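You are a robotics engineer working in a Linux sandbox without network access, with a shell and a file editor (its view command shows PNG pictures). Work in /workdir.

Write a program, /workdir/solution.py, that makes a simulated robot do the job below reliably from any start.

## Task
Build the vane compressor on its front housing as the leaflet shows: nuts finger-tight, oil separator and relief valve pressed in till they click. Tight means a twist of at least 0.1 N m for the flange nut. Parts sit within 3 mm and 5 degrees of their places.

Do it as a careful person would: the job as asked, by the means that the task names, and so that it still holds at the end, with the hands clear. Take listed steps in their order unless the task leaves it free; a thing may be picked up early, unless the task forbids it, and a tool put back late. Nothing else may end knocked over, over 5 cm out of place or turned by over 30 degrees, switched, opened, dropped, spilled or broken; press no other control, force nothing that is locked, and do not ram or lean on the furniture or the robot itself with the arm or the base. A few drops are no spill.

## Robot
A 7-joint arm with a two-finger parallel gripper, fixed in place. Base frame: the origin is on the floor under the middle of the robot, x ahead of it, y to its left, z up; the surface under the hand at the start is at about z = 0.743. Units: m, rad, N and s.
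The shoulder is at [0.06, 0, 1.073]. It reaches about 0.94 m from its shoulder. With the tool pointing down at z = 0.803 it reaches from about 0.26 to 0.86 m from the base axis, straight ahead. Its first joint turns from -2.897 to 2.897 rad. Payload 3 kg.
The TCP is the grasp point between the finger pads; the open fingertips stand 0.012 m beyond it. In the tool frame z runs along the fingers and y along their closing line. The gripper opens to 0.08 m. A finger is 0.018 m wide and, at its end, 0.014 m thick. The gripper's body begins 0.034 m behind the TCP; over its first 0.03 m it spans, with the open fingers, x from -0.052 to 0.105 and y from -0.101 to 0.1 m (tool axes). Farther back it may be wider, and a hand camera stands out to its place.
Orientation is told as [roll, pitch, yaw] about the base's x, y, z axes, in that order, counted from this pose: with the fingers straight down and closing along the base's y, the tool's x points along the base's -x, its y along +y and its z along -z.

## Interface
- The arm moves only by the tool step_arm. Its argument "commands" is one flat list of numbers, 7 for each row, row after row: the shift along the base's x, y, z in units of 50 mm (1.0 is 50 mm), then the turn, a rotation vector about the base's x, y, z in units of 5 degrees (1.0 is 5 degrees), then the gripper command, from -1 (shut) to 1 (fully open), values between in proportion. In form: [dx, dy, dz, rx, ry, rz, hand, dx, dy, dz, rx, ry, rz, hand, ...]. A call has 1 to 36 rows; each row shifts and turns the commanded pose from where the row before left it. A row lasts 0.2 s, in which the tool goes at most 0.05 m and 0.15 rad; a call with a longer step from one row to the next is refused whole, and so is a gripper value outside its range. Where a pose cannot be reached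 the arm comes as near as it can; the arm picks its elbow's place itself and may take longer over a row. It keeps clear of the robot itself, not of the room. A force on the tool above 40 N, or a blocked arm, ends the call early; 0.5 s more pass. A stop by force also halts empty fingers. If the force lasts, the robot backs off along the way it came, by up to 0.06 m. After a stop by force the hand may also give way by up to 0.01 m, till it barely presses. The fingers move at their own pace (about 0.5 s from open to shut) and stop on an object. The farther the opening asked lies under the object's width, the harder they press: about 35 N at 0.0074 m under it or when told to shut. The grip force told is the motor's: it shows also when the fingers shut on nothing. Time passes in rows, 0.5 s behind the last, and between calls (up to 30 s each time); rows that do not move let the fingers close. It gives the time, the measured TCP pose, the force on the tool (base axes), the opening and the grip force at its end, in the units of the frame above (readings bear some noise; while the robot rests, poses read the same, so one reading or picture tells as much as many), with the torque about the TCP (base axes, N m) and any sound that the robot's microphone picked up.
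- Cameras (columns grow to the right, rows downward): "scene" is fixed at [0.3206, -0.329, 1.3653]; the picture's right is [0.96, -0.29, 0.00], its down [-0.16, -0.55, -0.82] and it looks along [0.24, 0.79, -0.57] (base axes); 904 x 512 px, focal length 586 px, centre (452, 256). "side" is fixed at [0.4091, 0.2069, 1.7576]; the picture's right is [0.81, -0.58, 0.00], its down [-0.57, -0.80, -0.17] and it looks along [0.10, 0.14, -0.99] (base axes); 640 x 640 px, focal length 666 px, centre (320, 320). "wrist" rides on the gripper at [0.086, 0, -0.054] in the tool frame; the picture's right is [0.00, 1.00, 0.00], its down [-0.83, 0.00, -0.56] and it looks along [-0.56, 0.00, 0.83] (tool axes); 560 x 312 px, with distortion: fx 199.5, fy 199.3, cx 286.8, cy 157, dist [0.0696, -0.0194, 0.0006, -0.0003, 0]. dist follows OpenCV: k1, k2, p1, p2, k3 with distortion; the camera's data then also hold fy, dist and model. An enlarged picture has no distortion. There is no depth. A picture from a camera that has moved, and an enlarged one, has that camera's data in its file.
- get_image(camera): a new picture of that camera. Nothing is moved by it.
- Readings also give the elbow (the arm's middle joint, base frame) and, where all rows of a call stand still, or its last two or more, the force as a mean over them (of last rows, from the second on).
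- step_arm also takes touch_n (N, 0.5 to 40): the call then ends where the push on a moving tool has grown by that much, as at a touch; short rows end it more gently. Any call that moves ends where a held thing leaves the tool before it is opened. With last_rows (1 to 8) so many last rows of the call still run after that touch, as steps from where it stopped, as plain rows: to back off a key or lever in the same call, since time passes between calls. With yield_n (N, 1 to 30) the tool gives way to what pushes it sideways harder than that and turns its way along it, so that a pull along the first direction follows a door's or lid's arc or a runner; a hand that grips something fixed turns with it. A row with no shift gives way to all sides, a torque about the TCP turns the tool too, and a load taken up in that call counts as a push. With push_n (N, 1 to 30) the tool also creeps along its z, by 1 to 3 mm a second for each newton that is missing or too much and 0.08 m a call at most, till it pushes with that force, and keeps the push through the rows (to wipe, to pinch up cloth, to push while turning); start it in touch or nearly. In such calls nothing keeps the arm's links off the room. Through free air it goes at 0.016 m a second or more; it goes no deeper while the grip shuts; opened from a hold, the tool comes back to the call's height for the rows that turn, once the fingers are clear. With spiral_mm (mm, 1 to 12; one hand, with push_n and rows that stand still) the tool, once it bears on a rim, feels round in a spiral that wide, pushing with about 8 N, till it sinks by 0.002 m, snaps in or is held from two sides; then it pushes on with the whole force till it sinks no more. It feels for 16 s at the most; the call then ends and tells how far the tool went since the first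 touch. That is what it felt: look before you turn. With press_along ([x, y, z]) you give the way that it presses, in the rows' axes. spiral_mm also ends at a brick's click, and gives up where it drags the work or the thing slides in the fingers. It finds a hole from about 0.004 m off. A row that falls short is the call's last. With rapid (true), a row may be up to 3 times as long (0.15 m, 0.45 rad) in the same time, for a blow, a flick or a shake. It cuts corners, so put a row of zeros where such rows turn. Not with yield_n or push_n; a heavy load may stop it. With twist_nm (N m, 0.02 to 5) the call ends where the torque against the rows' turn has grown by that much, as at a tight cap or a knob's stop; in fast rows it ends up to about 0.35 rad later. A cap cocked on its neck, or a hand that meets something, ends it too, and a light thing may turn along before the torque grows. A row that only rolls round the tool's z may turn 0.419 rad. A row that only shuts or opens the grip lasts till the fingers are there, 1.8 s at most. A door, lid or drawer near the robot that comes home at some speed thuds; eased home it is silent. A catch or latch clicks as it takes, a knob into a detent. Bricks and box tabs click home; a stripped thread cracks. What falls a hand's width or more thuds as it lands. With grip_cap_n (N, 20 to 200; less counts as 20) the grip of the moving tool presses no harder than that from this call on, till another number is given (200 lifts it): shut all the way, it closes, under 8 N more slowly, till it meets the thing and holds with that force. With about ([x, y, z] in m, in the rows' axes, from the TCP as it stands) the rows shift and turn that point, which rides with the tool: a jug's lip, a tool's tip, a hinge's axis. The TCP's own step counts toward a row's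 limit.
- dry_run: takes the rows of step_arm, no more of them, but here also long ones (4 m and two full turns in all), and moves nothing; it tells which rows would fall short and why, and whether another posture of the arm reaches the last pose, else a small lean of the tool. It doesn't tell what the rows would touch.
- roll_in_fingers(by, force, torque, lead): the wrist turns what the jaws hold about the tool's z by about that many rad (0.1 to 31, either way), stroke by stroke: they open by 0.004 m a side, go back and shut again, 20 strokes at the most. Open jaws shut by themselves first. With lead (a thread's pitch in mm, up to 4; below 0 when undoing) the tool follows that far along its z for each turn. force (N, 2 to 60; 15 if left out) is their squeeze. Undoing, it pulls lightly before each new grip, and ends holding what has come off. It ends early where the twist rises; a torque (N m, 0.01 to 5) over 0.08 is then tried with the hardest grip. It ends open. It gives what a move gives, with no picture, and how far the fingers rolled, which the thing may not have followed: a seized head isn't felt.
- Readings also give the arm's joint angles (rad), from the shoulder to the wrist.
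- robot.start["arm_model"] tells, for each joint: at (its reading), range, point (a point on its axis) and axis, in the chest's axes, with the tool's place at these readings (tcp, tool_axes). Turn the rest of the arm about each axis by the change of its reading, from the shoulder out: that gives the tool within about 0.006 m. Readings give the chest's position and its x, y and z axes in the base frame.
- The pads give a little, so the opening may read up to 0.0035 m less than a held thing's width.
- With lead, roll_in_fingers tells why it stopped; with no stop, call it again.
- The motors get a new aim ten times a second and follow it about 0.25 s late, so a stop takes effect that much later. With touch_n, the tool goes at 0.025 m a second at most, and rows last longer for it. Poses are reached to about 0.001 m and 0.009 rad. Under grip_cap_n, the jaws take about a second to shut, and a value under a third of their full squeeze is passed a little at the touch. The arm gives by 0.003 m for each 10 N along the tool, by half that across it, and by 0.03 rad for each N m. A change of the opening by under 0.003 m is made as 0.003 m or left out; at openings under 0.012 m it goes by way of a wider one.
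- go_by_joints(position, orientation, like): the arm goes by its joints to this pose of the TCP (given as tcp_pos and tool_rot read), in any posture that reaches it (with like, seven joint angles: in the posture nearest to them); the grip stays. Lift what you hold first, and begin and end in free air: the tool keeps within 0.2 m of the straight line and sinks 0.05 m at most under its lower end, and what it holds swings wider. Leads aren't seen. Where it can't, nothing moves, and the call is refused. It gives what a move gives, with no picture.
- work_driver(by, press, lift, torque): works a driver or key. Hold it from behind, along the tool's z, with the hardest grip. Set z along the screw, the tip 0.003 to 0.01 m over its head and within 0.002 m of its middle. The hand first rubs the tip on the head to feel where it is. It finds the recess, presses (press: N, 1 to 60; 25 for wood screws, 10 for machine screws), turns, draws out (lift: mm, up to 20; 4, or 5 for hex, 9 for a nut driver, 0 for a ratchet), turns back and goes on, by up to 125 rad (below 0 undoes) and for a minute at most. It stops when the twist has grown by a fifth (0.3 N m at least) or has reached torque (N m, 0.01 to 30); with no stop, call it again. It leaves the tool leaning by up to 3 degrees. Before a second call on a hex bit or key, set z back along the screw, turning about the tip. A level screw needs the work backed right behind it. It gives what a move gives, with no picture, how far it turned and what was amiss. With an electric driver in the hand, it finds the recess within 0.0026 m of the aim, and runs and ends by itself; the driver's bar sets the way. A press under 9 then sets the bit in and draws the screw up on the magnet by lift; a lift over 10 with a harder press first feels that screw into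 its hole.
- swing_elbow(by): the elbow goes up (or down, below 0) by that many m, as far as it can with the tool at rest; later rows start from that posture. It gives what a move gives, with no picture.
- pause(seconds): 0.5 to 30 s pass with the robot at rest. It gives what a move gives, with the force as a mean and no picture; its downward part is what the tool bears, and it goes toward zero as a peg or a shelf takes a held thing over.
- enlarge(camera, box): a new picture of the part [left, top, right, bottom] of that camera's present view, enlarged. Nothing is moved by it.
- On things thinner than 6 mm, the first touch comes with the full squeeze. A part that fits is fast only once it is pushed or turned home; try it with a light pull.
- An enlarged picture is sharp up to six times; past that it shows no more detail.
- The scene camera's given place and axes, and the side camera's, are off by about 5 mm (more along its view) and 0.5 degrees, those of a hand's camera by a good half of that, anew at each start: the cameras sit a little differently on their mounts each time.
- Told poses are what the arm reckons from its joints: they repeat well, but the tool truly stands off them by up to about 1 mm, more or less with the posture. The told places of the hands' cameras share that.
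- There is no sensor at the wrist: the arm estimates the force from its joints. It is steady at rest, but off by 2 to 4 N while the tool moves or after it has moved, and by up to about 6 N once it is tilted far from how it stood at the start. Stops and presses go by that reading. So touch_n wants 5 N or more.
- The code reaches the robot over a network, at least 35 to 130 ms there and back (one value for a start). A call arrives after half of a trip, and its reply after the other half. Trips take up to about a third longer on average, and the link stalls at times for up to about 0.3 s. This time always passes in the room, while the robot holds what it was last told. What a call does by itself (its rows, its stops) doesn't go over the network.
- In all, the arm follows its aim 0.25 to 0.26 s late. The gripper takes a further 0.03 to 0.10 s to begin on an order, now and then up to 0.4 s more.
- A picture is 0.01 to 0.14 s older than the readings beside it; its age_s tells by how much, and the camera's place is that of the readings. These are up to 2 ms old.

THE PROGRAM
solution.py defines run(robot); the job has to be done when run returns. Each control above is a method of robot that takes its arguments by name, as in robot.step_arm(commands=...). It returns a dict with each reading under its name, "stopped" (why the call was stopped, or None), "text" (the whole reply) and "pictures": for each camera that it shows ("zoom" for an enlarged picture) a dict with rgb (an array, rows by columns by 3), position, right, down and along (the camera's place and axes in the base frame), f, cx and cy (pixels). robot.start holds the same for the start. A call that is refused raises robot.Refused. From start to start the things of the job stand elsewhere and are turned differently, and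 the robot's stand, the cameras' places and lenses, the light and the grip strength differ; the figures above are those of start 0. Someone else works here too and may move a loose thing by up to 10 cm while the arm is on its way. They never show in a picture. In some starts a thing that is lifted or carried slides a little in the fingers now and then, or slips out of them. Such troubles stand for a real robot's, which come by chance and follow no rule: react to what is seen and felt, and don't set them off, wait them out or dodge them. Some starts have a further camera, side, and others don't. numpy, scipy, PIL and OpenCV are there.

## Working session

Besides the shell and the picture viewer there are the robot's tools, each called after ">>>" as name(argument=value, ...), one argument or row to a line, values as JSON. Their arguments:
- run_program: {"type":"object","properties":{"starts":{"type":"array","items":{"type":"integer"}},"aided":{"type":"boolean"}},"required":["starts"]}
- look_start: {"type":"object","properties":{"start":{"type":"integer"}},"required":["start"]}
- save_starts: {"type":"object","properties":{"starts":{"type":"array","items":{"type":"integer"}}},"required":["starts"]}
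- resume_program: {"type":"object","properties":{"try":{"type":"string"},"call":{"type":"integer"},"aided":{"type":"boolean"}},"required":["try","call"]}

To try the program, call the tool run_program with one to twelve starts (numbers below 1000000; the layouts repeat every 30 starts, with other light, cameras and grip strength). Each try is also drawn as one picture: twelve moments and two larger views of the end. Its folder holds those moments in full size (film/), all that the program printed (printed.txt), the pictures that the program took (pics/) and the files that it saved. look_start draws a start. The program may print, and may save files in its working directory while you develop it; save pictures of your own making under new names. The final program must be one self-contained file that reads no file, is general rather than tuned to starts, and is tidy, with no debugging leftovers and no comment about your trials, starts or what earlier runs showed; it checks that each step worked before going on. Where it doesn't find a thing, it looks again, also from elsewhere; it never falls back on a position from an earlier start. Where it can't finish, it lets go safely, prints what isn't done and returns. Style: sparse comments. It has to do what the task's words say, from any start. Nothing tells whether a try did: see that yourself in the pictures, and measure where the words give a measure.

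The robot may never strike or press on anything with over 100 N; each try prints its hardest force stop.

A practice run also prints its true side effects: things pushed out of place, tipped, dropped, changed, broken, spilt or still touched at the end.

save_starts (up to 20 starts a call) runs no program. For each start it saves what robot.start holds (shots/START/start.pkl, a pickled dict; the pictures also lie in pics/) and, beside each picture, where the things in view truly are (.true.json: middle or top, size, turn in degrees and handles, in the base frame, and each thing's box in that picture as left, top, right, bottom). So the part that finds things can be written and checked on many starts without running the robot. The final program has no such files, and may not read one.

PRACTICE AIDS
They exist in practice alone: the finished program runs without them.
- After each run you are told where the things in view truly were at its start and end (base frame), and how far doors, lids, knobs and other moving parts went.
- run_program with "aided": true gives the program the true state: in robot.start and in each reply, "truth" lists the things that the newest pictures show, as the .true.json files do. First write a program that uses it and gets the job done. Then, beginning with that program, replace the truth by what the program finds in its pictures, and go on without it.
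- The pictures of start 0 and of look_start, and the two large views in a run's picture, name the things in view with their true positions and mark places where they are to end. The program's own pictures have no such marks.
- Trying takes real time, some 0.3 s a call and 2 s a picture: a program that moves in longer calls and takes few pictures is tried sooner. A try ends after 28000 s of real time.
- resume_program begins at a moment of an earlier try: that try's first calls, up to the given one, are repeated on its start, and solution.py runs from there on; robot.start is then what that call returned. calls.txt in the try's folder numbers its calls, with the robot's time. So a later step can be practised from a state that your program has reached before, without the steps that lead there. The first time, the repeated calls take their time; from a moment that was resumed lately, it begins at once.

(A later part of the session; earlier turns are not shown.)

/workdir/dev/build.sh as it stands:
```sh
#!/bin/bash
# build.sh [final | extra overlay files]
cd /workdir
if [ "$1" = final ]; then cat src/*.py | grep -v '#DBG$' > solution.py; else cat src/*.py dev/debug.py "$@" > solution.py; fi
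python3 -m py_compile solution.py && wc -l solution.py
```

```bash
cd /workdir && cat src/a_core.py src/b_parts.py
```

```text
"""Builds the vane compressor. Lengths are in mm, poses are 4x4 matrices in the base frame."""
import itertools
from collections import namedtuple
from contextlib import suppress
from functools import cache, cached_property, lru_cache

import cv2
import numpy as np
from scipy.spatial import cKDTree
from scipy.spatial.transform import Rotation

DEG = np.pi / 180
EX, EY, EZ = np.eye(3)
norm = np.linalg.norm


def unit(v):
    return v / (norm(v, axis=-1, keepdims=True) + 1e-12)


def shift(x=0.0, y=0.0, z=0.0):
    pose = np.eye(4)
    pose[:3, 3] = x, y, z
    return pose


def turn(vector):
    pose = np.eye(4)
    pose[:3, :3] = cv2.Rodrigues(np.asarray(vector, float))[0]
    return pose


def spin(angle):
    return turn(EZ * angle)


def placed(pose, point):
    pose = pose.copy()
    pose[:3, 3] = point
    return pose


def inv(pose):
    back = np.eye(4)
    back[:3, :3] = pose[:3, :3].T
    back[:3, 3] = -pose[:3, 3] @ pose[:3, :3]
    return back


def apply(pose, points):
    return np.asarray(points) @ pose[:3, :3].T + pose[:3, 3]


def between(a, b):
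    """Rotation vector that turns pose a into pose b."""
    return Rotation.from_matrix(b[:3, :3] @ a[:3, :3].T).as_rotvec()


def swing(a, b):
    """Shortest rotation vector that takes direction a to direction b."""
    axis = np.cross(a, b)
    return unit(axis) * np.arctan2(norm(axis), np.dot(a, b))


def heading(v):
    return np.arctan2(v[1], v[0])


def polar(radius, angle):
    return np.array([radius * np.cos(angle), radius * np.sin(angle), 0.0])


def wrap(angle):
    return (angle + np.pi) % (2 * np.pi) - np.pi


def ramp(x, zero, one):
    return np.clip((x - zero) / (one - zero), 0, 1)


def lattice(*axes):
    return np.stack(np.meshgrid(*axes, indexing='ij'), -1).reshape(-1, len(axes))


def tilt(pose):
    return np.arccos(np.clip(pose[2, 2], -1, 1))


def about(point, rotation):
    return shift(*point) @ turn(rotation) @ shift(*-point)


# ---------------------------------------------------------------- shapes

STEEL, BLACK, RED, BRASS, BLUE, PALE, WOOD, UNPAINTED = range(8)
STUDS = [polar(41, a * DEG) for a in (55, 125, 220, 320)]
FACE_HEIGHT = 62.0
STUD_TOP = 61.4


def line_edge(a, b, step, radius=0.0, weight=1.0):
    """Edge samples as rows of point, tangent, rounding radius and weight."""
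    a, b = np.array(a, float), np.array(b, float)
    n = max(1, round(norm(b - a) / step))
    points = a + (np.arange(n)[:, None] + 0.5) / n * (b - a)
    return np.hstack([points, np.tile([*unit(b - a), radius, weight], (n, 1))])


class Lathe:
    """Body of revolution; the profile lists (radius, z) from the bottom up."""

    def __init__(self, profile, paint=STEEL, at=np.eye(4), stretch=1.0, weight=1.0):
        self.r, self.z = np.array(profile, float).T
        self.paint, self.at, self.stretch, self.weight = paint, at, stretch, weight
        wide = self.r.max() * stretch
        self.corners = lattice([-wide, wide], [-wide, wide], self.z[[0, -1]])

    def distance(self, x, y, z):
        side = np.hypot(x / self.stretch, y) - np.interp(z, self.z, self.r)
        return np.maximum(side, np.maximum(self.z[0] - z, z - self.z[-1]))

    def edges(self, step):
        for r, z in zip(self.r, self.z):
            a = np.linspace(0, 2 * np.pi, max(14, int(2 * np.pi * r / step)), endpoint=False)
            c, s, o = np.cos(a), np.sin(a), np.zeros_like(a)
            tangent = unit(np.c_[-s * self.stretch, c, o])
            yield np.c_[r * c * self.stretch, r * s, o + z, tangent, o, o + 1]
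        for k in np.flatnonzero(np.diff(self.r) == 0):
            if self.stretch == 1:
                yield line_edge(EZ * self.z[k], EZ * self.z[k + 1], step, self.r[k])


class Box:
    def __init__(self, low, high, paint=STEEL, at=np.eye(4), radius=0.0, weight=1.0):
        self.half = np.subtract(high, low) / 2 - radius
        self.at = at @ shift(*np.add(low, high) / 2)
        self.paint, self.radius, self.weight = paint, radius, weight
        self.corners = lattice(*[[-1, 1]] * 3) * (self.half + radius)

    def distance(self, *xyz):
        q = [abs(v) - h for v, h in zip(xyz, self.half)]
        outside = np.sqrt(sum(np.maximum(v, 0) ** 2 for v in q))
        return outside + np.minimum(np.maximum.reduce(q), 0) - self.radius

    def edges(self, step):
        for a, b in itertools.combinations(lattice(*[[-1, 1]] * 3), 2):
            if (a != b).sum() == 1:
                yield line_edge(a * self.half, b * self.half, step, self.radius)


class Hexagon:
    def __init__(self, flats, low, high, paint=STEEL, at=np.eye(4), weight=1.0):
        self.half, self.low, self.high = flats / 2, low, high
        self.paint, self.at, self.weight = paint, at, weight
        self.ring = [polar(self.half / np.cos(30 * DEG), k * 60 * DEG) for k in range(7)]
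        self.corners = np.array([p + EZ * z for p in self.ring for z in (low, high)])

    def distance(self, x, y, z):
        side = np.maximum(abs(y), abs(y) / 2 + abs(x) * np.cos(30 * DEG)) - self.half
        return np.maximum(side, np.maximum(self.low - z, z - self.high))

    def edges(self, step):
        for a, b in zip(self.ring, self.ring[1:]):
            yield line_edge(a + EZ * self.low, a + EZ * self.high, step * 2)
            for z in (self.low, self.high):
                yield line_edge(a + EZ * z, b + EZ * z, step)


class ArcMark:
    """One of the two black ports on the housing's face."""
    paint, weight, half = BLACK, 2.0, 15.7 * DEG
    corners = lattice([26, 33], [-9, 9], [-1, 0.3])

    def __init__(self, angle):
        self.at = spin(angle)

    def distance(self, x, y, z):
        return np.maximum.reduce([abs(np.hypot(x, y) - 30) - 2.85, (abs(np.arctan2(y, x)) - self.half) * 30,
                                  z - 0.3, -1 - z])

    def edges(self, step):
        rim = [polar(r, a * self.half) + 0.3 * EZ for r, way in ((27.15, 1), (32.85, -1))
               for a in np.linspace(-way, way, 7)]
        return [line_edge(a, b, step / 2) for a, b in zip(rim, rim[1:] + rim[:1])]


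class Shape:
    """Solids less holes. fold: turns about z that look alike (0: any); two_way: either end may be up."""

    def __init__(self, name, solids, holes=(), fold=1, two_way=False):
        self.name, self.solids, self.holes = name, list(solids), list(holes)
        self.fold, self.two_way = fold, two_way
        corners = np.vstack([apply(s.at, s.corners) for s in self.solids])
        self.low, self.high = corners.min(0), corners.max(0)
        self.middle = (self.low + self.high) / 2
        self.size = (self.high - self.low).max()
        self.radius = norm(self.high - self.low) / 2
        self.aspects = {}

    @staticmethod
    def distances(bodies, points):
        return [b.distance(*np.moveaxis(apply(inv(b.at), points), -1, 0)) for b in bodies]

    def distance(self, points):
        solid = np.minimum.reduce(self.distances(self.solids, points))
        return np.maximum.reduce([solid] + [-d for d in self.distances(self.holes, points)])

    @cached_property
    def edges(self):
        rows = []
        for body in self.solids + self.holes:
            for e in body.edges(self.size ** 0.75 / 9):
                if body.weight and not (body in self.holes and e[0, 6]):
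                    rows.append(np.c_[apply(body.at, e[:, :3]), e[:, 3:6] @ body.at[:3, :3].T,
                                      e[:, 6], e[:, 7] * body.weight])
        rows = np.vstack(rows)
        return np.vstack([rows, rows[rows[:, 6] > 0] * [1, 1, 1, 1, 1, 1, -1, 1]])

    @cached_property
    def skin(self):
        """Surface samples in random order, as rows of point, normal and paint."""
        step = np.clip(self.size / 80, 0.9, 4.0)
        points = lattice(*[np.arange(a - step / 3, b + step, step) for a, b in zip(self.low, self.high)])
        points = np.vstack([c[abs(self.distance(c)) < step / 2] for c in np.array_split(points, 20)])
        normals = unit(np.column_stack([self.distance(points + e) - self.distance(points - e)
                                        for e in np.eye(3) * 0.02]))
        points -= normals * self.distance(points)[:, None]
        bodies = self.solids + [hole for hole in self.holes if hole.paint == UNPAINTED]
        paints = np.array([b.paint for b in bodies])[np.abs(self.distances(bodies, points)).argmin(0)]
        return np.random.default_rng(0).permutation(np.c_[points, normals, paints])

    @cached_property
    def paint(self):
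        return np.bincount(self.skin[:, 6].astype(int))[:UNPAINTED].argmax()

    @cached_property
    def feelers(self):
        points = np.vstack([self.edges[:, :3], self.skin[:500, :3]] + [apply(s.at, s.corners) for s in self.solids])
        return points[abs(self.distance(points)) < 0.3]

    def nearest(self, points, limit):
        points = points[((points > self.low - limit) & (points < self.high + limit)).all(1)]
        return min(self.distance(points).min(), limit) if len(points) else limit

    def lowest(self, pose):
        return (self.feelers @ pose[2, :3]).min() + pose[2, 3]

    def hides(self, points, eye):
        """Which points this shape hides from the eye, all in its own frame."""
        rays = unit(eye - points)
        mid = ((self.middle - points) * rays).sum(1)
        half = np.sqrt(np.maximum(self.radius ** 2 - ((self.middle - points) ** 2).sum(1) + mid ** 2, 0))
        near, far = np.maximum(mid - half, 0), np.minimum(mid + half, norm(eye - points, axis=1))
        hidden = far > near
        if hidden.any():
            steps = near[hidden, None] + (far - near)[hidden, None] * np.linspace(0, 1, 28) ** 1.7
            probes = points[hidden, None] + rays[hidden, None] * steps[..., None]
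            hidden[hidden] = self.distance(probes.reshape(-1, 3)).reshape(steps.shape).min(1) < -0.12
        return hidden

    def aspect(self, eye):
        """Edge and skin samples that show from about this eye."""
        ray = eye - self.middle
        key = (*np.round(unit(ray) * 16), round(np.log(norm(ray)) * 5))
        if key not in self.aspects:
            points = outline(self.edges, eye)
            real = abs(self.distance(points)) < 0.1
            edges = self.edges[real][~self.hides(points[real], eye)]
            skin = self.skin[:700]
            skin = skin[((unit(eye - skin[:, :3]) * skin[:, 3:6]).sum(1) > 0.3) & (skin[:, 6] != UNPAINTED)]
            self.aspects[key] = edges, skin[~self.hides(skin[:, :3], eye)]
        return self.aspects[key]

    def twins(self, count=24):
        """Poses in which the shape covers itself."""
        n = self.fold or count
        poses = [spin(2 * np.pi * k / n) for k in range(n)]
        if self.two_way:
            poses += [p @ shift(z=self.high[2]) @ turn(EY * np.pi) for p in poses]
        return poses


def outline(edges, eye):
    """Moves the samples of rounded edges to where the eye sees their rim."""
    return edges[:, :3] + edges[:, 6:7] * unit(np.cross(edges[:, 3:6], eye - edges[:, :3]))


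def rod(radius, low, high, paint=STEEL, where=(0, 0), **more):
    return Lathe([(radius, low), (radius, high)], paint, shift(*where), **more)


SLEEVE_HOLES = [(0, 39.6), (0, -39.6)]
SEPARATOR_PORT, VALVE_PORT = (0, 34), (0, -35)
SLOT_PITCH = 72 * DEG
LEAFLET_LEAN = 27 * DEG
TRAY_TOP = 18.0

HOUSING = Shape(
    'front housing',
    [rod(50, -15.6, 0), rod(30, -52, -15.6, BLUE, weight=0), ArcMark(20 * DEG), ArcMark(200 * DEG),
     Box((-69.5, -64.5, -62), (69.5, 64.5, -52), BLUE, weight=0.3)]
    + [rod(3.62, 0, 46.7, UNPAINTED, p) for p in STUDS]
    + [Lathe([(4, 46.7), (4, STUD_TOP - 1), (3.2, STUD_TOP)], STEEL, shift(*p), weight=0.5) for p in STUDS]
    + [rod(7, -52, -46, STEEL, p, weight=0) for p in lattice([-59, 59], [-54, 54])],
    [rod(12.15, -15.5, 0.01)])
BEARING = Shape(
    'needle bearing', [Lathe([(11.1, 0), (12, 0.9), (12, 14.6), (11.1, 15.5)])],
    [Lathe([(8.95, -0.01), (8.25, 0.7), (8.25, 14.8), (8.95, 15.51)])], fold=0, two_way=True)
CYLINDER = Shape(
    'oval cylinder', [rod(49.9, 0, 40)],
    [rod(28, -0.01, 40.01, stretch=1.25)] + [rod(4.5, -0.01, 40.01, where=p) for p in STUDS]
    + [rod(6.85, -0.01, 40.01, where=p) for p in SLEEVE_HOLES], two_way=True)
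ROTOR = Shape(
    'slotted rotor',
    [rod(7, 0, 14, BLACK), rod(8, 14, 38), rod(27.4, 38, 77.5), Lathe([(8, 77.5), (8, 102.2), (6.2, 104)])],
    [Box((8, 5.7, 37.99), (30, 10.3, 77.51), at=spin(k * SLOT_PITCH), weight=2) for k in range(5)], fold=5)
VANE = Shape('vane', [Box((-8, -2, 0), (8, 2, 39.4), BLACK, radius=0.9)], fold=2, two_way=True)
SLEEVE = Shape(
    'valve sleeve', [Lathe([(5.5, 0), (6.5, 1), (6.5, 38.4), (5.5, 39.4)], BRASS)],
    [rod(4.75, -0.01, 39.41, UNPAINTED)], fold=0, two_way=True)
PLATE = Shape(
    'end plate', [rod(50, 0, 14), rod(18, 14, 25.5)],
    [rod(12.25, 10, 25.51), rod(9, -0.01, 10.01, weight=0), rod(5.8, -0.01, 14.01, where=SEPARATOR_PORT),
     rod(4.25, -0.01, 14.01, where=VALVE_PORT)] + [rod(4.5, -0.01, 14.01, where=p) for p in STUDS])
NUT = Shape(
    'flange nut', [Lathe([(8, 0), (8.48, 0.5), (8.48, 2), (8, 2.5)]), Hexagon(12.85, 2.5, 18)],
    [rod(4.4, -0.01, 18.01)], fold=6)
VALVE = Shape(
    'relief valve',
    [rod(4, 0, 8, UNPAINTED), Hexagon(14, 8, 18, UNPAINTED, spin(30 * DEG), weight=0.5),
     Lathe([(7, 18), (7, 36.5), (5.5, 38)], RED)], fold=6)
SEPARATOR = Shape(
    'oil separator',
    [rod(5.5, 0, 8, UNPAINTED), rod(11, 8, 16, BLACK), rod(11, 16, 23, UNPAINTED),
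     Lathe([(11, 23), (11, 41.5), (8.5, 44)], BLACK)], fold=0)
RACKED = {VANE: [(-57, 26 * k, 5) for k in range(-2, 3)], VALVE: [(-7, -44, 10)], SEPARATOR: [(55, -43.5, 10)]}
TRAY = Shape(
    'tray', [Box((-83, -72.6, 0), (113, 73.7, TRAY_TOP), PALE), rod(16.8, TRAY_TOP, 42, BLACK, (67.2, 30.8))],
    [rod(6.75, 5, TRAY_TOP + 0.01, where=(-7, y)) for y in (8.55, 52.55)]
    + [Box((-9.7, -3.5, -1), (9.7, 3.5, 14), at=shift(*p), weight=0) for p in RACKED[VANE]]
    + [rod(7, 9, TRAY_TOP + 1, where=p[:2], weight=0) for p in RACKED[VALVE] + RACKED[SEPARATOR]])
LEAFLET = Shape('leaflet', [Box((-210, 0, 0), (210, 3, 297), PALE, turn(-EX * LEAFLET_LEAN))])

FINGERTIP = 12.5
FINGER = Shape('finger', [
    Box((-8.8, 0, -5.5), (8.8, 14.2, FINGERTIP)), Box((-10.5, 4, -36), (10.5, 26, -23)),
    Box((-10, -7, -21), (10, 0, 0), at=shift(0, 14.2, -5.5) @ turn(EX * 34 * DEG))])
HAND = Shape('hand', [
    Box((-19.5, -101, -62), (19.5, 101, -34), radius=4), Box((-29, -103, -104), (29, 103, -54), radius=10),
    Box((-52, -21, -100), (-25, 21, -52)), Box((-32, -95, -150), (32, 0, -104)), rod(50, -270, -104),
    Box((-13, -14, -13), (13, 14, 13), at=shift(87, 0, -58) @ turn(-EY * 34 * DEG)),
    Box((-70, -7, -8), (0, 7, 8), at=shift(87, 0, -60) @ turn(-EY * 28 * DEG))])
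FOREARM = Shape('forearm', [Box((-52, -85, -52), (300, 85, 52), radius=48)])


def fingers(tool, gap):
    return [(FINGER, tool @ spin(side) @ shift(y=gap / 2)) for side in (0, np.pi)]
```

```bash
cd /workdir && dev/build.sh && cat src/c_vision.py src/d_arm.py
```

```text
2178 solution.py


# ---------------------------------------------------------------- vision

RESTING = np.array([30, 30, 0.01, 1e-5, 1e-5, 1.0])
SIDEWAYS = np.array([0.01, 30, 0.01, 1e-5, 1e-5, 1.0])
LEVEL = np.array([30, 30, 20, 1e-5, 1e-5, 1.0])
LOOSE = np.array([30, 30, 8, 0.3, 0.3, 1.0])
FIXED = np.full(6, 1e-5)
BINS = 8
BEECH = np.array([160.0, 122, 76])


class Camera:
    """What sets a camera apart: mount corrects its told pose, gain its colours."""

    def __init__(self, picture):
        self.mount = np.eye(4)
        pixels = np.asarray(picture['rgb'], float).reshape(-1, 3)
        wood = pixels[(pixels[:, 0] > 1.4 * pixels[:, 2]) & (pixels[:, 1] > 40)]
        self.gain = BEECH / np.median(wood, axis=0) if len(wood) > 2000 else np.ones(3)


class View:
    """One undistorted picture; screens are (shape, pose) pairs that stand in its way."""

    def __init__(self, picture, camera, screens=()):
        self.camera = camera
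        self.rgb = (picture['rgb'] * camera.gain).astype(np.float32)
        self.told = shift(*np.array(picture['position']) * 1000)
        axes = np.column_stack([picture[k] for k in ('right', 'down', 'along')])
        self.told[:3, :3] = Rotation.from_matrix(axes).as_matrix()
        self.f, self.centre = picture['f'], np.array([picture['cx'], picture['cy']]) - 0.5
        self.extent = np.array(self.rgb.shape[1::-1])
        self.screens = list(screens)

    @property
    def pose(self):
        return self.told @ self.camera.mount

    @property
    def eye(self):
        return self.pose[:3, 3]

    def project(self, points):
        q = apply(inv(self.pose), points)
        return q[..., :2] / np.maximum(q[..., 2:], 1) * self.f + self.centre

    def shows(self, pixels, margin=2):
        return ((pixels > margin) & (pixels < self.extent - 1 - margin)).all(-1)

    def at_height(self, pixel, z):
        ray = self.pose[:3, :3] @ np.append((pixel - self.centre) / self.f, 1)
        return self.eye + ray * (z - self.eye[2]) / min(ray[2], -1e-3)

    def pixel_size(self, point):
        return max(apply(inv(self.pose), point)[2], 1) / self.f

    @cached_property
    def gradients(self):
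        return structure(self.rgb, 0.8)

    @cached_property
    def paints(self):
        return paint_maps(cv2.GaussianBlur(self.rgb, (0, 0), 0.7)).astype(np.float16)

    @cached_property
    def wood(self):
        size = int(self.f / 25) | 1
        return cv2.morphologyEx((self.paints[WOOD] > 0.5).astype(np.uint8), cv2.MORPH_OPEN, np.ones((size, size)))

    def stray_paint(self, paint, screens):
        """Where the picture shows this paint on none of the known things."""
        known = np.zeros(self.rgb.shape[:2], np.uint8)
        patches = [(shape.skin[shape.skin[:, 6] == paint, :3], pose) for shape, pose in screens]
        for points, pose in patches + [(shape.feelers, pose) for shape, pose in self.screens]:
            if len(points):
                cv2.fillConvexPoly(known, cv2.convexHull(self.project(apply(pose, points)).astype(np.int32)), 1)
        return cv2.GaussianBlur(self.paints[paint] * (1 - 0.75 * cv2.dilate(known, np.ones((5, 5)))), (0, 0), 1.5)

    @lru_cache(6)
    def layers(self, level):
        """Edge maps by direction, then paint maps, of the picture shrunk by sqrt(2) ** level."""
        scale = 2 ** (-level / 2)
        rgb = cv2.resize(self.rgb, None, fx=scale, fy=scale, interpolation=cv2.INTER_AREA)
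        tensor = structure(rgb, 0.5)
        maps = np.array([edge_strength(tensor, polar(1, np.pi * k / BINS)) for k in range(BINS)], np.float32)
        maps = np.array([cv2.GaussianBlur(m / (m + 5), (0, 0), 0.6) for m in maps])
        maps -= 0.5 * np.roll(maps, BINS // 2, 0)
        return np.concatenate([maps, paint_maps(rgb)])

    def features(self, shape, pose, screens=None):
        """Edge and skin samples of a shape that this view can see, in the shape's frame."""
        eye = apply(inv(pose), self.eye)
        edges, skin = shape.aspect(eye)
        rays = unit(skin[:, :3] - eye)
        mirrored = rays - 2 * skin[:, 3:6] * (rays * skin[:, 3:6]).sum(1, keepdims=True)
        # Steel looks grey only where it mirrors the ceiling.
        skin = skin[(skin[:, 6] != STEEL) | (mirrored @ pose[2, :3] > 0.2)]
        if screens is not None:
            points = apply(pose, np.vstack([outline(edges, eye), skin[:, :3]]))
            points += unit(self.eye - points) * 1.5
            seen = self.shows(self.project(points))
            for other, where in self.screens + list(screens):
                seen[seen] = ~other.hides(apply(inv(where), points[seen]), apply(inv(where), self.eye))
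            edges, skin = edges[seen[:len(edges)]], skin[seen[len(edges):]]
        return edges, skin

    def trace(self, edges, pose):
        """Points, pixels and pixel normals of edge samples."""
        points = apply(pose, outline(edges, apply(inv(pose), self.eye)))
        pixels = self.project(points)
        along = unit(self.project(points + 0.1 * edges[:, 3:6] @ pose[:3, :3].T) - pixels)
        return points, pixels, along[:, ::-1] * [1, -1]

    def probe(self, pixels, normals, spread):
        """Offset to the picture's edges near each pixel, and how well they agree with it."""
        steps = np.arange(-np.ceil(5 * spread) - 1, np.ceil(5 * spread) + 2) / 2
        at = (pixels[:, None] + normals[:, None] * steps[:, None]).astype(np.float32)
        tensor = cv2.remap(self.gradients, at[..., 0], at[..., 1], cv2.INTER_CUBIC)
        g = edge_strength(tensor, normals[:, None])
        left, mid, right = g[:, :-2], g[:, 1:-1], g[:, 2:]
        offset = steps[1:-1] + np.clip(0.25 * (right - left) / np.maximum(2 * mid - left - right, 1e-3), -1, 1)
        weight = (mid > left) * (mid >= right) * mid ** 2 / (mid ** 2 + 9) * np.exp(-0.5 * (offset / spread) ** 2)
        pull = weight ** 2 * np.sqrt(mid)
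        return (pull * offset).sum(1) / (pull.sum(1) + 1e-9), weight.max(1)


def structure(rgb, blur):
    image = cv2.GaussianBlur(np.sqrt(rgb + 6) * 16, (0, 0), blur)
    gx, gy = (cv2.Scharr(image, -1, *d, scale=1 / 32) for d in ((1, 0), (0, 1)))
    return np.dstack([(gx * gx).sum(2), (gx * gy).sum(2), (gy * gy).sum(2)])


def edge_strength(tensor, normal):
    xx, xy, yy = np.moveaxis(tensor, -1, 0)
    across = xx * normal[..., 0] ** 2 + 2 * xy * normal[..., 0] * normal[..., 1] + yy * normal[..., 1] ** 2
    return np.sqrt(np.maximum(across - 3 * abs(xx + yy - across), 0))


def paint_maps(rgb):
    r, g, b = np.moveaxis(np.log(rgb + 6), -1, 0)
    value, warm, red = rgb.max(2), r - b, r - g
    grey = ramp(warm, 0.55, 0.35) * ramp(warm, -0.7, -0.45)
    return np.array([
        grey * ramp(value, 30, 50),
        ramp(value, 80, 55) * ramp(warm, 1.2, 0.85) * ramp(warm, -0.8, -0.5),
        ramp(red, 0.7, 1.0) * ramp(g - b, 0.7, 0.4),
        ramp(g - b, 0.7, 0.95) * ramp(red, -0.1, 0.05),
        ramp(warm, -0.5, -0.9),
        grey * ramp(value, 60, 90),
        ramp(warm, 0.35, 0.5) * ramp(g - b, 0.95, 0.8) * ramp(red, 0.6, 0.5) * ramp(red, 0.08, 0.16)
        * ramp(value, 35, 50)], np.float32)


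def refine(shape, pose, views, slack=RESTING, frame=np.eye(4), screens=(), spread=1.5, camera=None):
    """Draws the shape onto the pictures' edges. slack: how far it may shift and turn, in the axes of frame."""
    axes = frame[:3, :3]
    prior = 1 / np.r_[slack, [3, 3, 4, 0.01, 0.01, 0.01]] ** 2
    moved = np.zeros(12)
    for k, width in enumerate(np.r_[np.geomspace(spread, 0.25, 9), 0.2, 0.2]):
        if k % 4 == 0:
            samples = [view.features(shape, pose, screens)[0] for view in views]
        pivot = apply(pose, shape.middle)
        normal, rhs = np.diag(prior), -prior * moved
        for view, edges in zip(views, samples):
            if len(edges) < 5:
                continue
            points, pixels, normals = view.trace(edges, pose)
            sigma = np.clip(width / view.pixel_size(pivot), 0.8, 16)
            offset, weight = view.probe(pixels, normals, sigma)
            q = apply(inv(view.pose), points)
            in_camera = np.c_[normals, -(normals * q[:, :2]).sum(1) / q[:, 2]] * view.f / q[:, 2:]
            in_base = in_camera @ view.pose[:3, :3].T
            jacobian = np.c_[in_base @ axes, np.cross(points - pivot, in_base) @ axes,
                             np.c_[-in_camera, np.cross(in_camera, q)] * (camera is not None)]
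            weight = weight * edges[:, 7] / sigma ** 2
            normal += jacobian.T @ (jacobian * weight[:, None])
            rhs += jacobian.T @ (offset * weight)
        step = np.linalg.solve(normal, rhs)
        moved += step
        pose = shift(*pivot + axes @ step[:3]) @ turn(axes @ step[3:6]) @ shift(*-pivot) @ pose
        if camera:
            camera.mount = camera.mount @ shift(*step[6:9]) @ turn(step[9:])
    return pose


def evidence(shape, pose, views, screens=()):
    """Shares of the shape's edges and paint that the pictures confirm, and the share of it in sight."""
    sums = np.zeros(5)
    for view in views:
        edges, skin = view.features(shape, pose, screens)
        sums[4] += view.features(shape, pose)[0][:, 7].sum()
        if len(edges):
            _, pixels, normals = view.trace(edges, pose)
            spread = np.clip(0.22 / view.pixel_size(apply(pose, shape.middle)), 0.8, 8)
            sums[:2] += view.probe(pixels, normals, spread)[1] @ edges[:, 7], edges[:, 7].sum()
        u, v = np.round(view.project(apply(pose, skin[:, :3]))).astype(int).T
        sums[2:4] += view.paints[skin[:, 6].astype(int), v, u].sum(dtype=float), len(skin)
    return sums[0] / (sums[1] + 3), sums[2] / (sums[3] + 0.5), sums[1] / (sums[4] + 1)


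def match(shape, pose, views, screens=()):
    edges, paint, _ = evidence(shape, pose, views, screens)
    return edges * (0.3 + 0.7 * ramp(paint, 0.1, 0.6))


def lenient_match(shape, pose, views, screens):
    """The mean match, if each picture may show the shape about a millimetre off."""
    fits = [refine(shape, pose, [view], screens=screens, spread=0.8) for view in views]
    fits = [fit if norm(apply(fit, shape.middle) - apply(pose, shape.middle)) < 1.5 else pose for fit in fits]
    return np.mean([match(shape, fit, [view], screens) for fit, view in zip(fits, views)])


def bare_share(points, views, screens=()):
    """For each point, the share of pictures that show the bare table there; a half where none shows it."""
    bare, seen = np.zeros((2, len(points)))
    for view in views:
        pixels = view.project(points)
        shown = view.shows(pixels)
        for shape, pose in view.screens + list(screens):
            shown[shown] = ~shape.hides(apply(inv(pose), points[shown]), apply(inv(pose), view.eye))
        u, v = np.round(pixels[shown]).astype(int).T
        bare[shown] += view.wood[v, u]
        seen += shown
    return (bare + 0.1) / (seen + 0.2)


def scan(shape, view, stances, around, reach):
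    """Slides the shape, in each stance (a pose over the origin), across the picture; best poses first."""
    height = np.mean([apply(s, shape.middle)[2] for s in stances])
    middle = view.at_height(view.extent / 2, height)
    wanted = np.clip(shape.size / 45, 0.55, 6.0)
    level = max(0, round(2 * np.log2(wanted / view.pixel_size(middle))))
    scale = 2 ** (-level / 2)
    half = int(np.clip(min(0.05, 9 / shape.size) * view.f * scale, 3, 16))
    pad = 2 * half + 1
    layers = np.pad(view.layers(level), ((0, 0), (pad, pad), (pad, pad)))
    _, rows, columns = layers.shape
    slides = lattice(*[np.arange(-half, half + 1)] * 2)
    offsets = slides @ [1, columns]
    stances = [s for k in range(4) for s in stances[k::4]]
    found = []
    for pixel in lattice(*[np.arange(half, n * scale + half, pad) / scale for n in view.extent]):
        spot = view.at_height(pixel, height)
        size = view.pixel_size(spot) / scale
        if norm(spot[:2] - around[:2]) > reach + 2 * half * size:
            continue
        u, v = (pixel * scale).astype(int) + pad
        r = int(half + 0.5 * shape.size / size)
        if layers[BINS + shape.paint, max(v - r, 0):v + r, max(u - r, 0):u + r].sum() < 0.03 * (shape.size / size) ** 2:
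            continue
        best, top = [], 0
        for count, stance in enumerate(stances):
            if count > 3 + len(stances) / 4 and top < 0.3:
                break
            centre = apply(stance, shape.middle)
            pose = shift(*view.at_height(pixel, centre[2]) - centre) @ stance
            edges, skin = view.features(shape, pose)
            edges, skin = edges[::len(edges) // 130 + 1], skin[:30]
            _, pixels, normals = view.trace(edges, pose)
            layer = np.r_[np.round(heading(normals.T) / np.pi * BINS) % BINS, BINS + skin[:, 6]]
            pixels = np.vstack([pixels, view.project(apply(pose, skin[:, :3]))])
            cells = np.clip(np.round((pixels + 0.5) * scale - 0.5) + pad, half, [columns - half - 1, rows - half - 1])
            index = (layer * rows * columns + cells @ [1, columns]).astype(int)
            weights = np.r_[edges[:, 7] / (edges[:, 7].sum() + 1), np.full(len(skin), 0.3 / (len(skin) + 1))]
            scores = weights.astype(np.float32) @ layers.take(index[:, None] + offsets)
            k = scores.argmax()
            top = max(top, scores[k])
            spot = view.at_height(pixel + slides[k] / scale, centre[2])
            if norm(spot[:2] - around[:2]) < reach:
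                best.append((scores[k], spot, shift(*spot - centre) @ stance))
        found += sorted(best, key=lambda c: -c[0])[:6]
    chosen = []
    for score, spot, pose in sorted(found, key=lambda c: -c[0]):
        rivals = [p for s, p in chosen if norm(spot - s) < 0.3 * shape.size]
        if score > 0.22 and len(rivals) < 4 and all(norm(between(pose, p)) > 0.6 for p in rivals):
            chosen.append((spot, pose))
            yield pose


def headings(shape, stance, fold=1):
    """The stance at every heading that looks different."""
    span = np.ptp(apply(stance, shape.skin[:300, :3])[:, :2], axis=0).max()
    count = int(np.ceil(min(60, span * 1.5) / fold)) if fold else 1
    return [spin(2 * np.pi * k / count / max(fold, 1)) @ stance for k in range(count)]


def upright(shape, z):
    return headings(shape, shift(z=z), shape.fold)


def best_of(scored):
    return max(scored, key=lambda c: c[0], default=(0, None))


def detect(shape, view, stances, around, reach, slack=RESTING, screens=(), keep=4, allowed=lambda pose: True):
    """Scored poses of the shape in one picture, best first."""
    poses = [refine(shape, p, [view], slack, screens=screens, spread=max(1.0, shape.size / 35))
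             for p in itertools.islice(filter(allowed, scan(shape, view, stances, around, reach)), keep)]
    return sorted(((match(shape, p, [view], screens), p) for p in poses), key=lambda c: -c[0])


def detect_askew(shape, views, spots, screens):
    """Scored poses, at any slant near one of the spots, in which the shape covers stray paint of its colour."""
    maps = [view.stray_paint(shape.paint, screens) for view in views]
    skin = shape.skin[shape.skin[:, 6] == shape.paint][:120]
    middle, random = skin[:, :3].mean(0), np.random.default_rng(0)

    def cover(points, normals=None):
        total = 0
        for view, stray in zip(views, maps):
            pixels = view.project(points)
            u, v = np.moveaxis(np.clip(np.round(pixels).astype(int), 0, view.extent - 1), -1, 0)
            facing = 1 if normals is None else abs((normals * unit(view.eye - points)).sum(-1))
            total = total + (stray[v, u] - 0.6) * facing * view.shows(pixels)
        return total

    votes, found = cover(spots), []
    while votes.max() > 0 and len(found) < 30:
        spot = spots[votes.argmax()]
        votes[norm(spots - spot, axis=1) < 0.7 * shape.size] = 0
        turns, places = Rotation.random(60, random_state=0).as_matrix(), np.tile(spot, (60, 1))
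        scores = np.full(60, -np.inf)
        for step in np.geomspace(6, 0.5, 150):
            new_turns = Rotation.from_rotvec(random.normal(0, step / 20, (60, 3))).as_matrix() @ turns
            new_places = places + random.normal(0, step / 2, (60, 3))
            axes = new_turns.transpose(0, 2, 1)
            new = cover((skin[:, :3] - middle) @ axes + new_places[:, None], skin[:, 3:6] @ axes).sum(1)
            better = new > scores
            turns[better], places[better], scores[better] = new_turns[better], new_places[better], new[better]
        for k in np.argsort(-scores)[:5]:
            pose = shift(*places[k]) @ turn(Rotation.from_matrix(turns[k]).as_rotvec()) @ shift(*-middle)
            pose = refine(shape, pose, views, LOOSE, screens=screens, spread=2.5)
            found.append((match(shape, pose, views, screens), pose))
    return found


# ---------------------------------------------------------------- arm

DOWN = np.diag([-1.0, 1, -1, 1])
SHOULDER = np.array([60.0, 0, 1073])
UPPER_ARM, LOWER_ARM = 327, 393
WRIST_CAMERA = np.array([[0, -0.827, -0.562, 85], [1, 0, 0, 0], [0, -0.562, 0.827, -55], [0, 0, 0, 1]])
MID_TWIST, TWIST_RANGE = 0.8, 2.7
STIFFNESS = 3.4


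class Setback(Exception):
    """A step went wrong and may be tried again."""


class Slipped(Setback):
    """The part is not where it should be."""


class Blocked(Setback):
    """The robot ended a move early."""


class Unfinished(Exception):
    """The job cannot go on."""


def tool_pose(point, yaw, lean=np.zeros(3)):
    return shift(*point) @ turn(lean) @ spin(yaw) @ DOWN


def posture(tool):
    """The tool's lean, the arm's azimuth and the wrist's twist against it."""
    lean = swing(-EZ, tool[:3, 2])
    azimuth = heading(apply(tool, -207 * EZ) - SHOULDER)
    yaw = heading(-(turn(-lean) @ tool)[:3, 0])
    return lean, azimuth, wrap(yaw - azimuth - MID_TWIST) + MID_TWIST


def wrist_of(tool, lean, azimuth):
    return apply(tool, -207 * EZ) - apply(turn(lean), polar(88, azimuth))


def elbow_angles(wrist):
    """Seen from the wrist: how steeply the shoulder lies above it, and the elbow above the shoulder."""
    back = SHOULDER - wrist
    bend = np.arccos(np.clip((back @ back + LOWER_ARM ** 2 - UPPER_ARM ** 2) / (2 * LOWER_ARM * norm(back)), -1, 1))
    return np.arcsin(unit(back)[2]), bend


def forearm(tool):
    wrist = wrist_of(tool, *posture(tool)[:2])
    slope, bend = elbow_angles(wrist)
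    return shift(*wrist) @ spin(heading(SHOULDER - wrist)) @ turn(-EY * (slope + 0.7 * bend))


def strain(tool):
    """0 where the arm is at ease, over 1 where it cannot hold the pose."""
    lean, azimuth, twist = posture(tool)
    wrist = wrist_of(tool, lean, azimuth)
    sideways, outward = abs(lean @ polar(1, azimuth)), lean @ polar(1, azimuth - np.pi / 2)
    return max(0, (norm(wrist - SHOULDER) - 674) / 40, (260 - norm((wrist - SHOULDER)[:2])) / 80,
               (outward + sum(elbow_angles(wrist)) - 1.67) / 0.55,
               (abs(twist - MID_TWIST) + 0.5 * sideways - TWIST_RANGE) / 0.3 + 1)


def glide(a, b, step, turn_step=0.13, eased=True):
    """Poses from a to b, turning the wrist the way that its joint allows."""
    (lean_a, *yaw_a), (lean_b, *yaw_b) = posture(a), posture(b)
    yaw_a, yaw_b = sum(yaw_a), sum(yaw_b)
    need = max(norm(b[:3, 3] - a[:3, 3]) / step, (abs(yaw_b - yaw_a) + norm(lean_b - lean_a)) / turn_step)
    speeds = np.ones(max(1, int(np.ceil(need))))
    if eased and need > 0.6:
        speeds = np.r_[0.4, speeds, 0.3]
    return [tool_pose(a[:3, 3] + s * (b[:3, 3] - a[:3, 3]), yaw_a + s * (yaw_b - yaw_a),
                      lean_a + s * (lean_b - lean_a)) for s in np.cumsum(speeds) / speeds.sum()]


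class Arm:
    """The robot's moves. aim is the commanded pose; grasp is the tool's pose in the frame of the held thing."""

    def __init__(self, robot, bench):
        self.robot, self.bench, self.reading = robot, bench, robot.start
        self.aim, self.opening = self.pose, self.gap
        self.camera = self.held = self.grasp = None
        self.held_gap = 0.0
        self.clicks = 0
        self.fell_short = False
        self.out_of_reach = []

    @property
    def pose(self):
        rotation = Rotation.from_euler('xyz', self.reading['tool_rot']).as_rotvec()
        return shift(*np.array(self.reading['tcp_pos']) * 1000) @ turn(rotation) @ DOWN

    @property
    def gap(self):
        return self.reading['finger_gap'] * 1000

    @property
    def force(self):
        return np.array(self.reading['ft_force'])

    @property
    def cramped(self):
        return self.fell_short or abs(self.reading['joint angles'][2]) > (2 if self.held else 1.3)

    @property
    def load_pose(self):
        return self.pose @ inv(self.grasp)

    def is_off(self, goal, tolerance):
        return max(norm(self.pose[:3, 3] - goal[:3, 3]), 150 * norm(between(self.pose, goal))) > tolerance

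    def rows(self, start, poses):
        hand = float(np.clip(self.opening / 40 - 1, -1, 1))
        return [float(v) for a, b in zip([start] + poses, poses)
                for v in (*(b[:3, 3] - a[:3, 3]) / 50, *between(a, b) / (5 * DEG), hand)]

    def can_follow(self, poses):
        if all(strain(p) < 0.2 and norm(posture(p)[0]) < 0.2 for p in poses):
            return True
        try:
            reply = self.robot.dry_run(commands=self.rows(self.aim, poses[::-max(2, len(poses) // 30 + 1)][::-1]))
        except self.robot.Refused:
            note('dry run refused')  #DBG
            return False
        if 'would fall short' in reply: note('dry', reply['text'][:200], desc(poses[-1]), np.array(posture(poses[-1])[0]), posture(poses[-1])[1:], strain(poses[-1]))  #DBG
        return 'would fall short' not in reply

    def reaches(self, tool):
        if not self.can_follow(glide(self.aim, shift(z=40) @ tool, 40, 0.2, False) + [tool]):
            self.out_of_reach.append(tool)
        return not self.fails_at(tool)

    def fails_at(self, tool):
        return any(norm(tool[:3, 3] - p[:3, 3]) < 30 and norm(between(tool, p)) < 0.15 for p in self.out_of_reach)

    def take(self, reading):
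        self.reading = reading
        self.clicks += any(sound in str(reading.get('heard')) for sound in ('click', 'snap'))
        if reading.get('heard'): note('heard', reading['heard'])  #DBG

    def follow(self, poses, **options):
        """Runs one row for each pose; True if a touch ended it."""
        for k in range(0, len(poses), 36):
            start, batch = self.aim, poses[k:k + 36]
            self.take(self.robot.step_arm(commands=self.rows(start, batch), **options))
            why = self.reading['stopped'] or ''
            if not why and self.is_off(batch[-1], 20):
                why, self.fell_short = 'the arm fell short', True
            touched = 'as was asked' in why
            if touched:
                way = unit(batch[-1][:3, 3] - start[:3, 3])
                self.aim = shift(*way * (way @ (self.pose[:3, 3] - batch[-1][:3, 3]))) @ batch[-1]
            else:
                self.aim = self.pose if why else batch[-1]
            if self.held and ('left the tool' in why or self.gap < 0.4 * self.held_gap):
                raise Slipped(f'the {self.held.shape.name} slipped out of the fingers')
            if touched:
                return True
            if why:
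                raise Blocked(why)
        return False

    def move(self, goal, step=40, **options):
        return self.follow(glide(self.aim, goal, step, eased=not options), **options)

    def nudge(self, vector, step=15, **options):
        return self.move(shift(*vector) @ self.aim, step, **options)

    def travel(self, goal, opening=None):
        """Goes up, across and down to the goal; the fingers take the new opening once they are up."""
        opening = self.opening if opening is None else opening
        if self.cramped:
            self.park()
        for ascent, rest in self.bench.routes(self.aim, goal, self.gap if self.held else opening, self.held, self.grasp):
            if self.can_follow(ascent + rest):
                if opening != self.opening:
                    self.follow(ascent)
                    self.opening, ascent = opening, []
                self.follow(ascent + rest)
                if self.is_off(goal, 3):
                    note('off course', (self.pose - goal)[:3, 3], between(self.pose, goal))  #DBG
                    self.aim = self.pose
                    self.move(goal, 15)
                return
        raise Setback('no free way for the arm')

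    def park(self):
        """Takes the hand up and back, and gives a cramped arm an easy posture there."""
        azimuth, table, cramped = float(heading(self.aim[:3, 3])), self.bench.table, self.cramped
        point = polar(420, azimuth) + EZ * (table + 350)
        for goal in (shift(z=max(table + 240 - self.aim[2, 3], 0)) @ self.aim, tool_pose(point, azimuth)):
            with suppress(Blocked):
                self.move(goal, 25)
        if cramped:
            note('ODD unwinding', self.reading['joint angles'])  #DBG
            with suppress(self.robot.Refused):
                self.take(self.robot.go_by_joints(position=(point / 1000).tolist(), orientation=[0, 0, azimuth],
                                                  like=[azimuth, -0.6, 0, 2.5, 0, 1.2, 0]))
            self.aim, self.fell_short = self.pose, False

    def settle(self, goal, point=np.zeros(3), tolerance=0.6, tries=4):
        """Steers till a point that rides with the tool is where the goal pose has it."""
        self.follow(glide(self.aim, goal, 12) + [goal])
        for k in range(tries):
            miss, twist = apply(goal, point) - apply(self.pose, point), between(self.pose, goal)
            twist *= norm(twist) > 0.009
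            if norm(miss * [1, 1, 0.6]) < tolerance + 0.06 * k and not twist.any():
                break
            miss -= np.cross(twist, goal[:3, :3] @ point)
            self.aim = placed(turn(-0.8 * twist) @ self.aim, self.aim[:3, 3] - 0.75 * miss)
            self.follow([goal] * 2)
        note('  settled', k, apply(self.pose, point) - apply(goal, point), between(goal, self.pose) * 100)  #DBG

    def press(self, force):
        """Pushes down, giving way sideways, till the tool stands under the force or a part clicks; returns that pose."""
        bias, top, clicks = self.force * [1, 1, 0], self.pose[2, 3], self.clicks
        reached, still = self.pose, False
        for _ in range(16):
            load = self.force - bias
            note('  press', round(reached[2, 3] - top, 1), round(reached[2, 3] - self.aim[2, 3], 1), self.force, round(self.gap, 1))  #DBG
            if still and (load[2] > force - 2 or self.clicks > clicks) or reached[2, 3] < top - 45:
                break
            down = np.clip((force - load[2]) / STIFFNESS, still, 5)
            step = np.append(np.clip(load[:2] * 0.12, -1, 1), -down)
            try:
                self.follow([shift(*step * share) @ self.aim for share in (0.35, 0.7, 1)])
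            except Blocked:
                return min(reached, self.pose, key=lambda p: p[2, 3])
            reached, still = self.pose, reached[2, 3] - self.pose[2, 3] < 0.2
        self.move(placed(self.aim, self.pose[:3, 3]), 6)
        return reached

    def feel_in(self):
        with suppress(Blocked):
            self.follow([self.aim] * 2, push_n=8, spiral_mm=3, press_along=[0, 0, -1])
        note('spiral', self.reading['text'][-330:])  #DBG
        self.aim = self.pose

    def grip(self, opening):
        self.opening = opening
        self.follow([self.aim])

    def roll(self, angle, opening):
        """Sets the jaws, then turns about the tool's own axis."""
        self.opening = opening
        self.follow([self.aim @ spin(a) for a in np.linspace(0, angle, int(abs(angle) / 0.415) + 2)])

    def look(self, point, radius):
        """A wrist picture of the ball round a point."""
        q = apply(inv(self.pose @ WRIST_CAMERA), point)
        ray = q[:2] / max(q[2], 20)
        spread = min(ray @ ray, 2)
        centre = ray * 199.5 * (1 + 0.07 * spread - 0.02 * spread ** 2) + [287, 157]
        half = np.clip(radius / max(q[2], 20) * 210, 26, 156) * np.array([560 / 312, 1])
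        centre = np.clip(centre, half, [560, 312] - half)
        box = [int(round(v)) for v in (*centre - half, *centre + half)]
        picture = self.robot.enlarge(camera='wrist', box=box)['pictures']['zoom']
        self.camera = self.camera or Camera(picture)
        return View(picture, self.camera, fingers(self.pose, self.gap))
```

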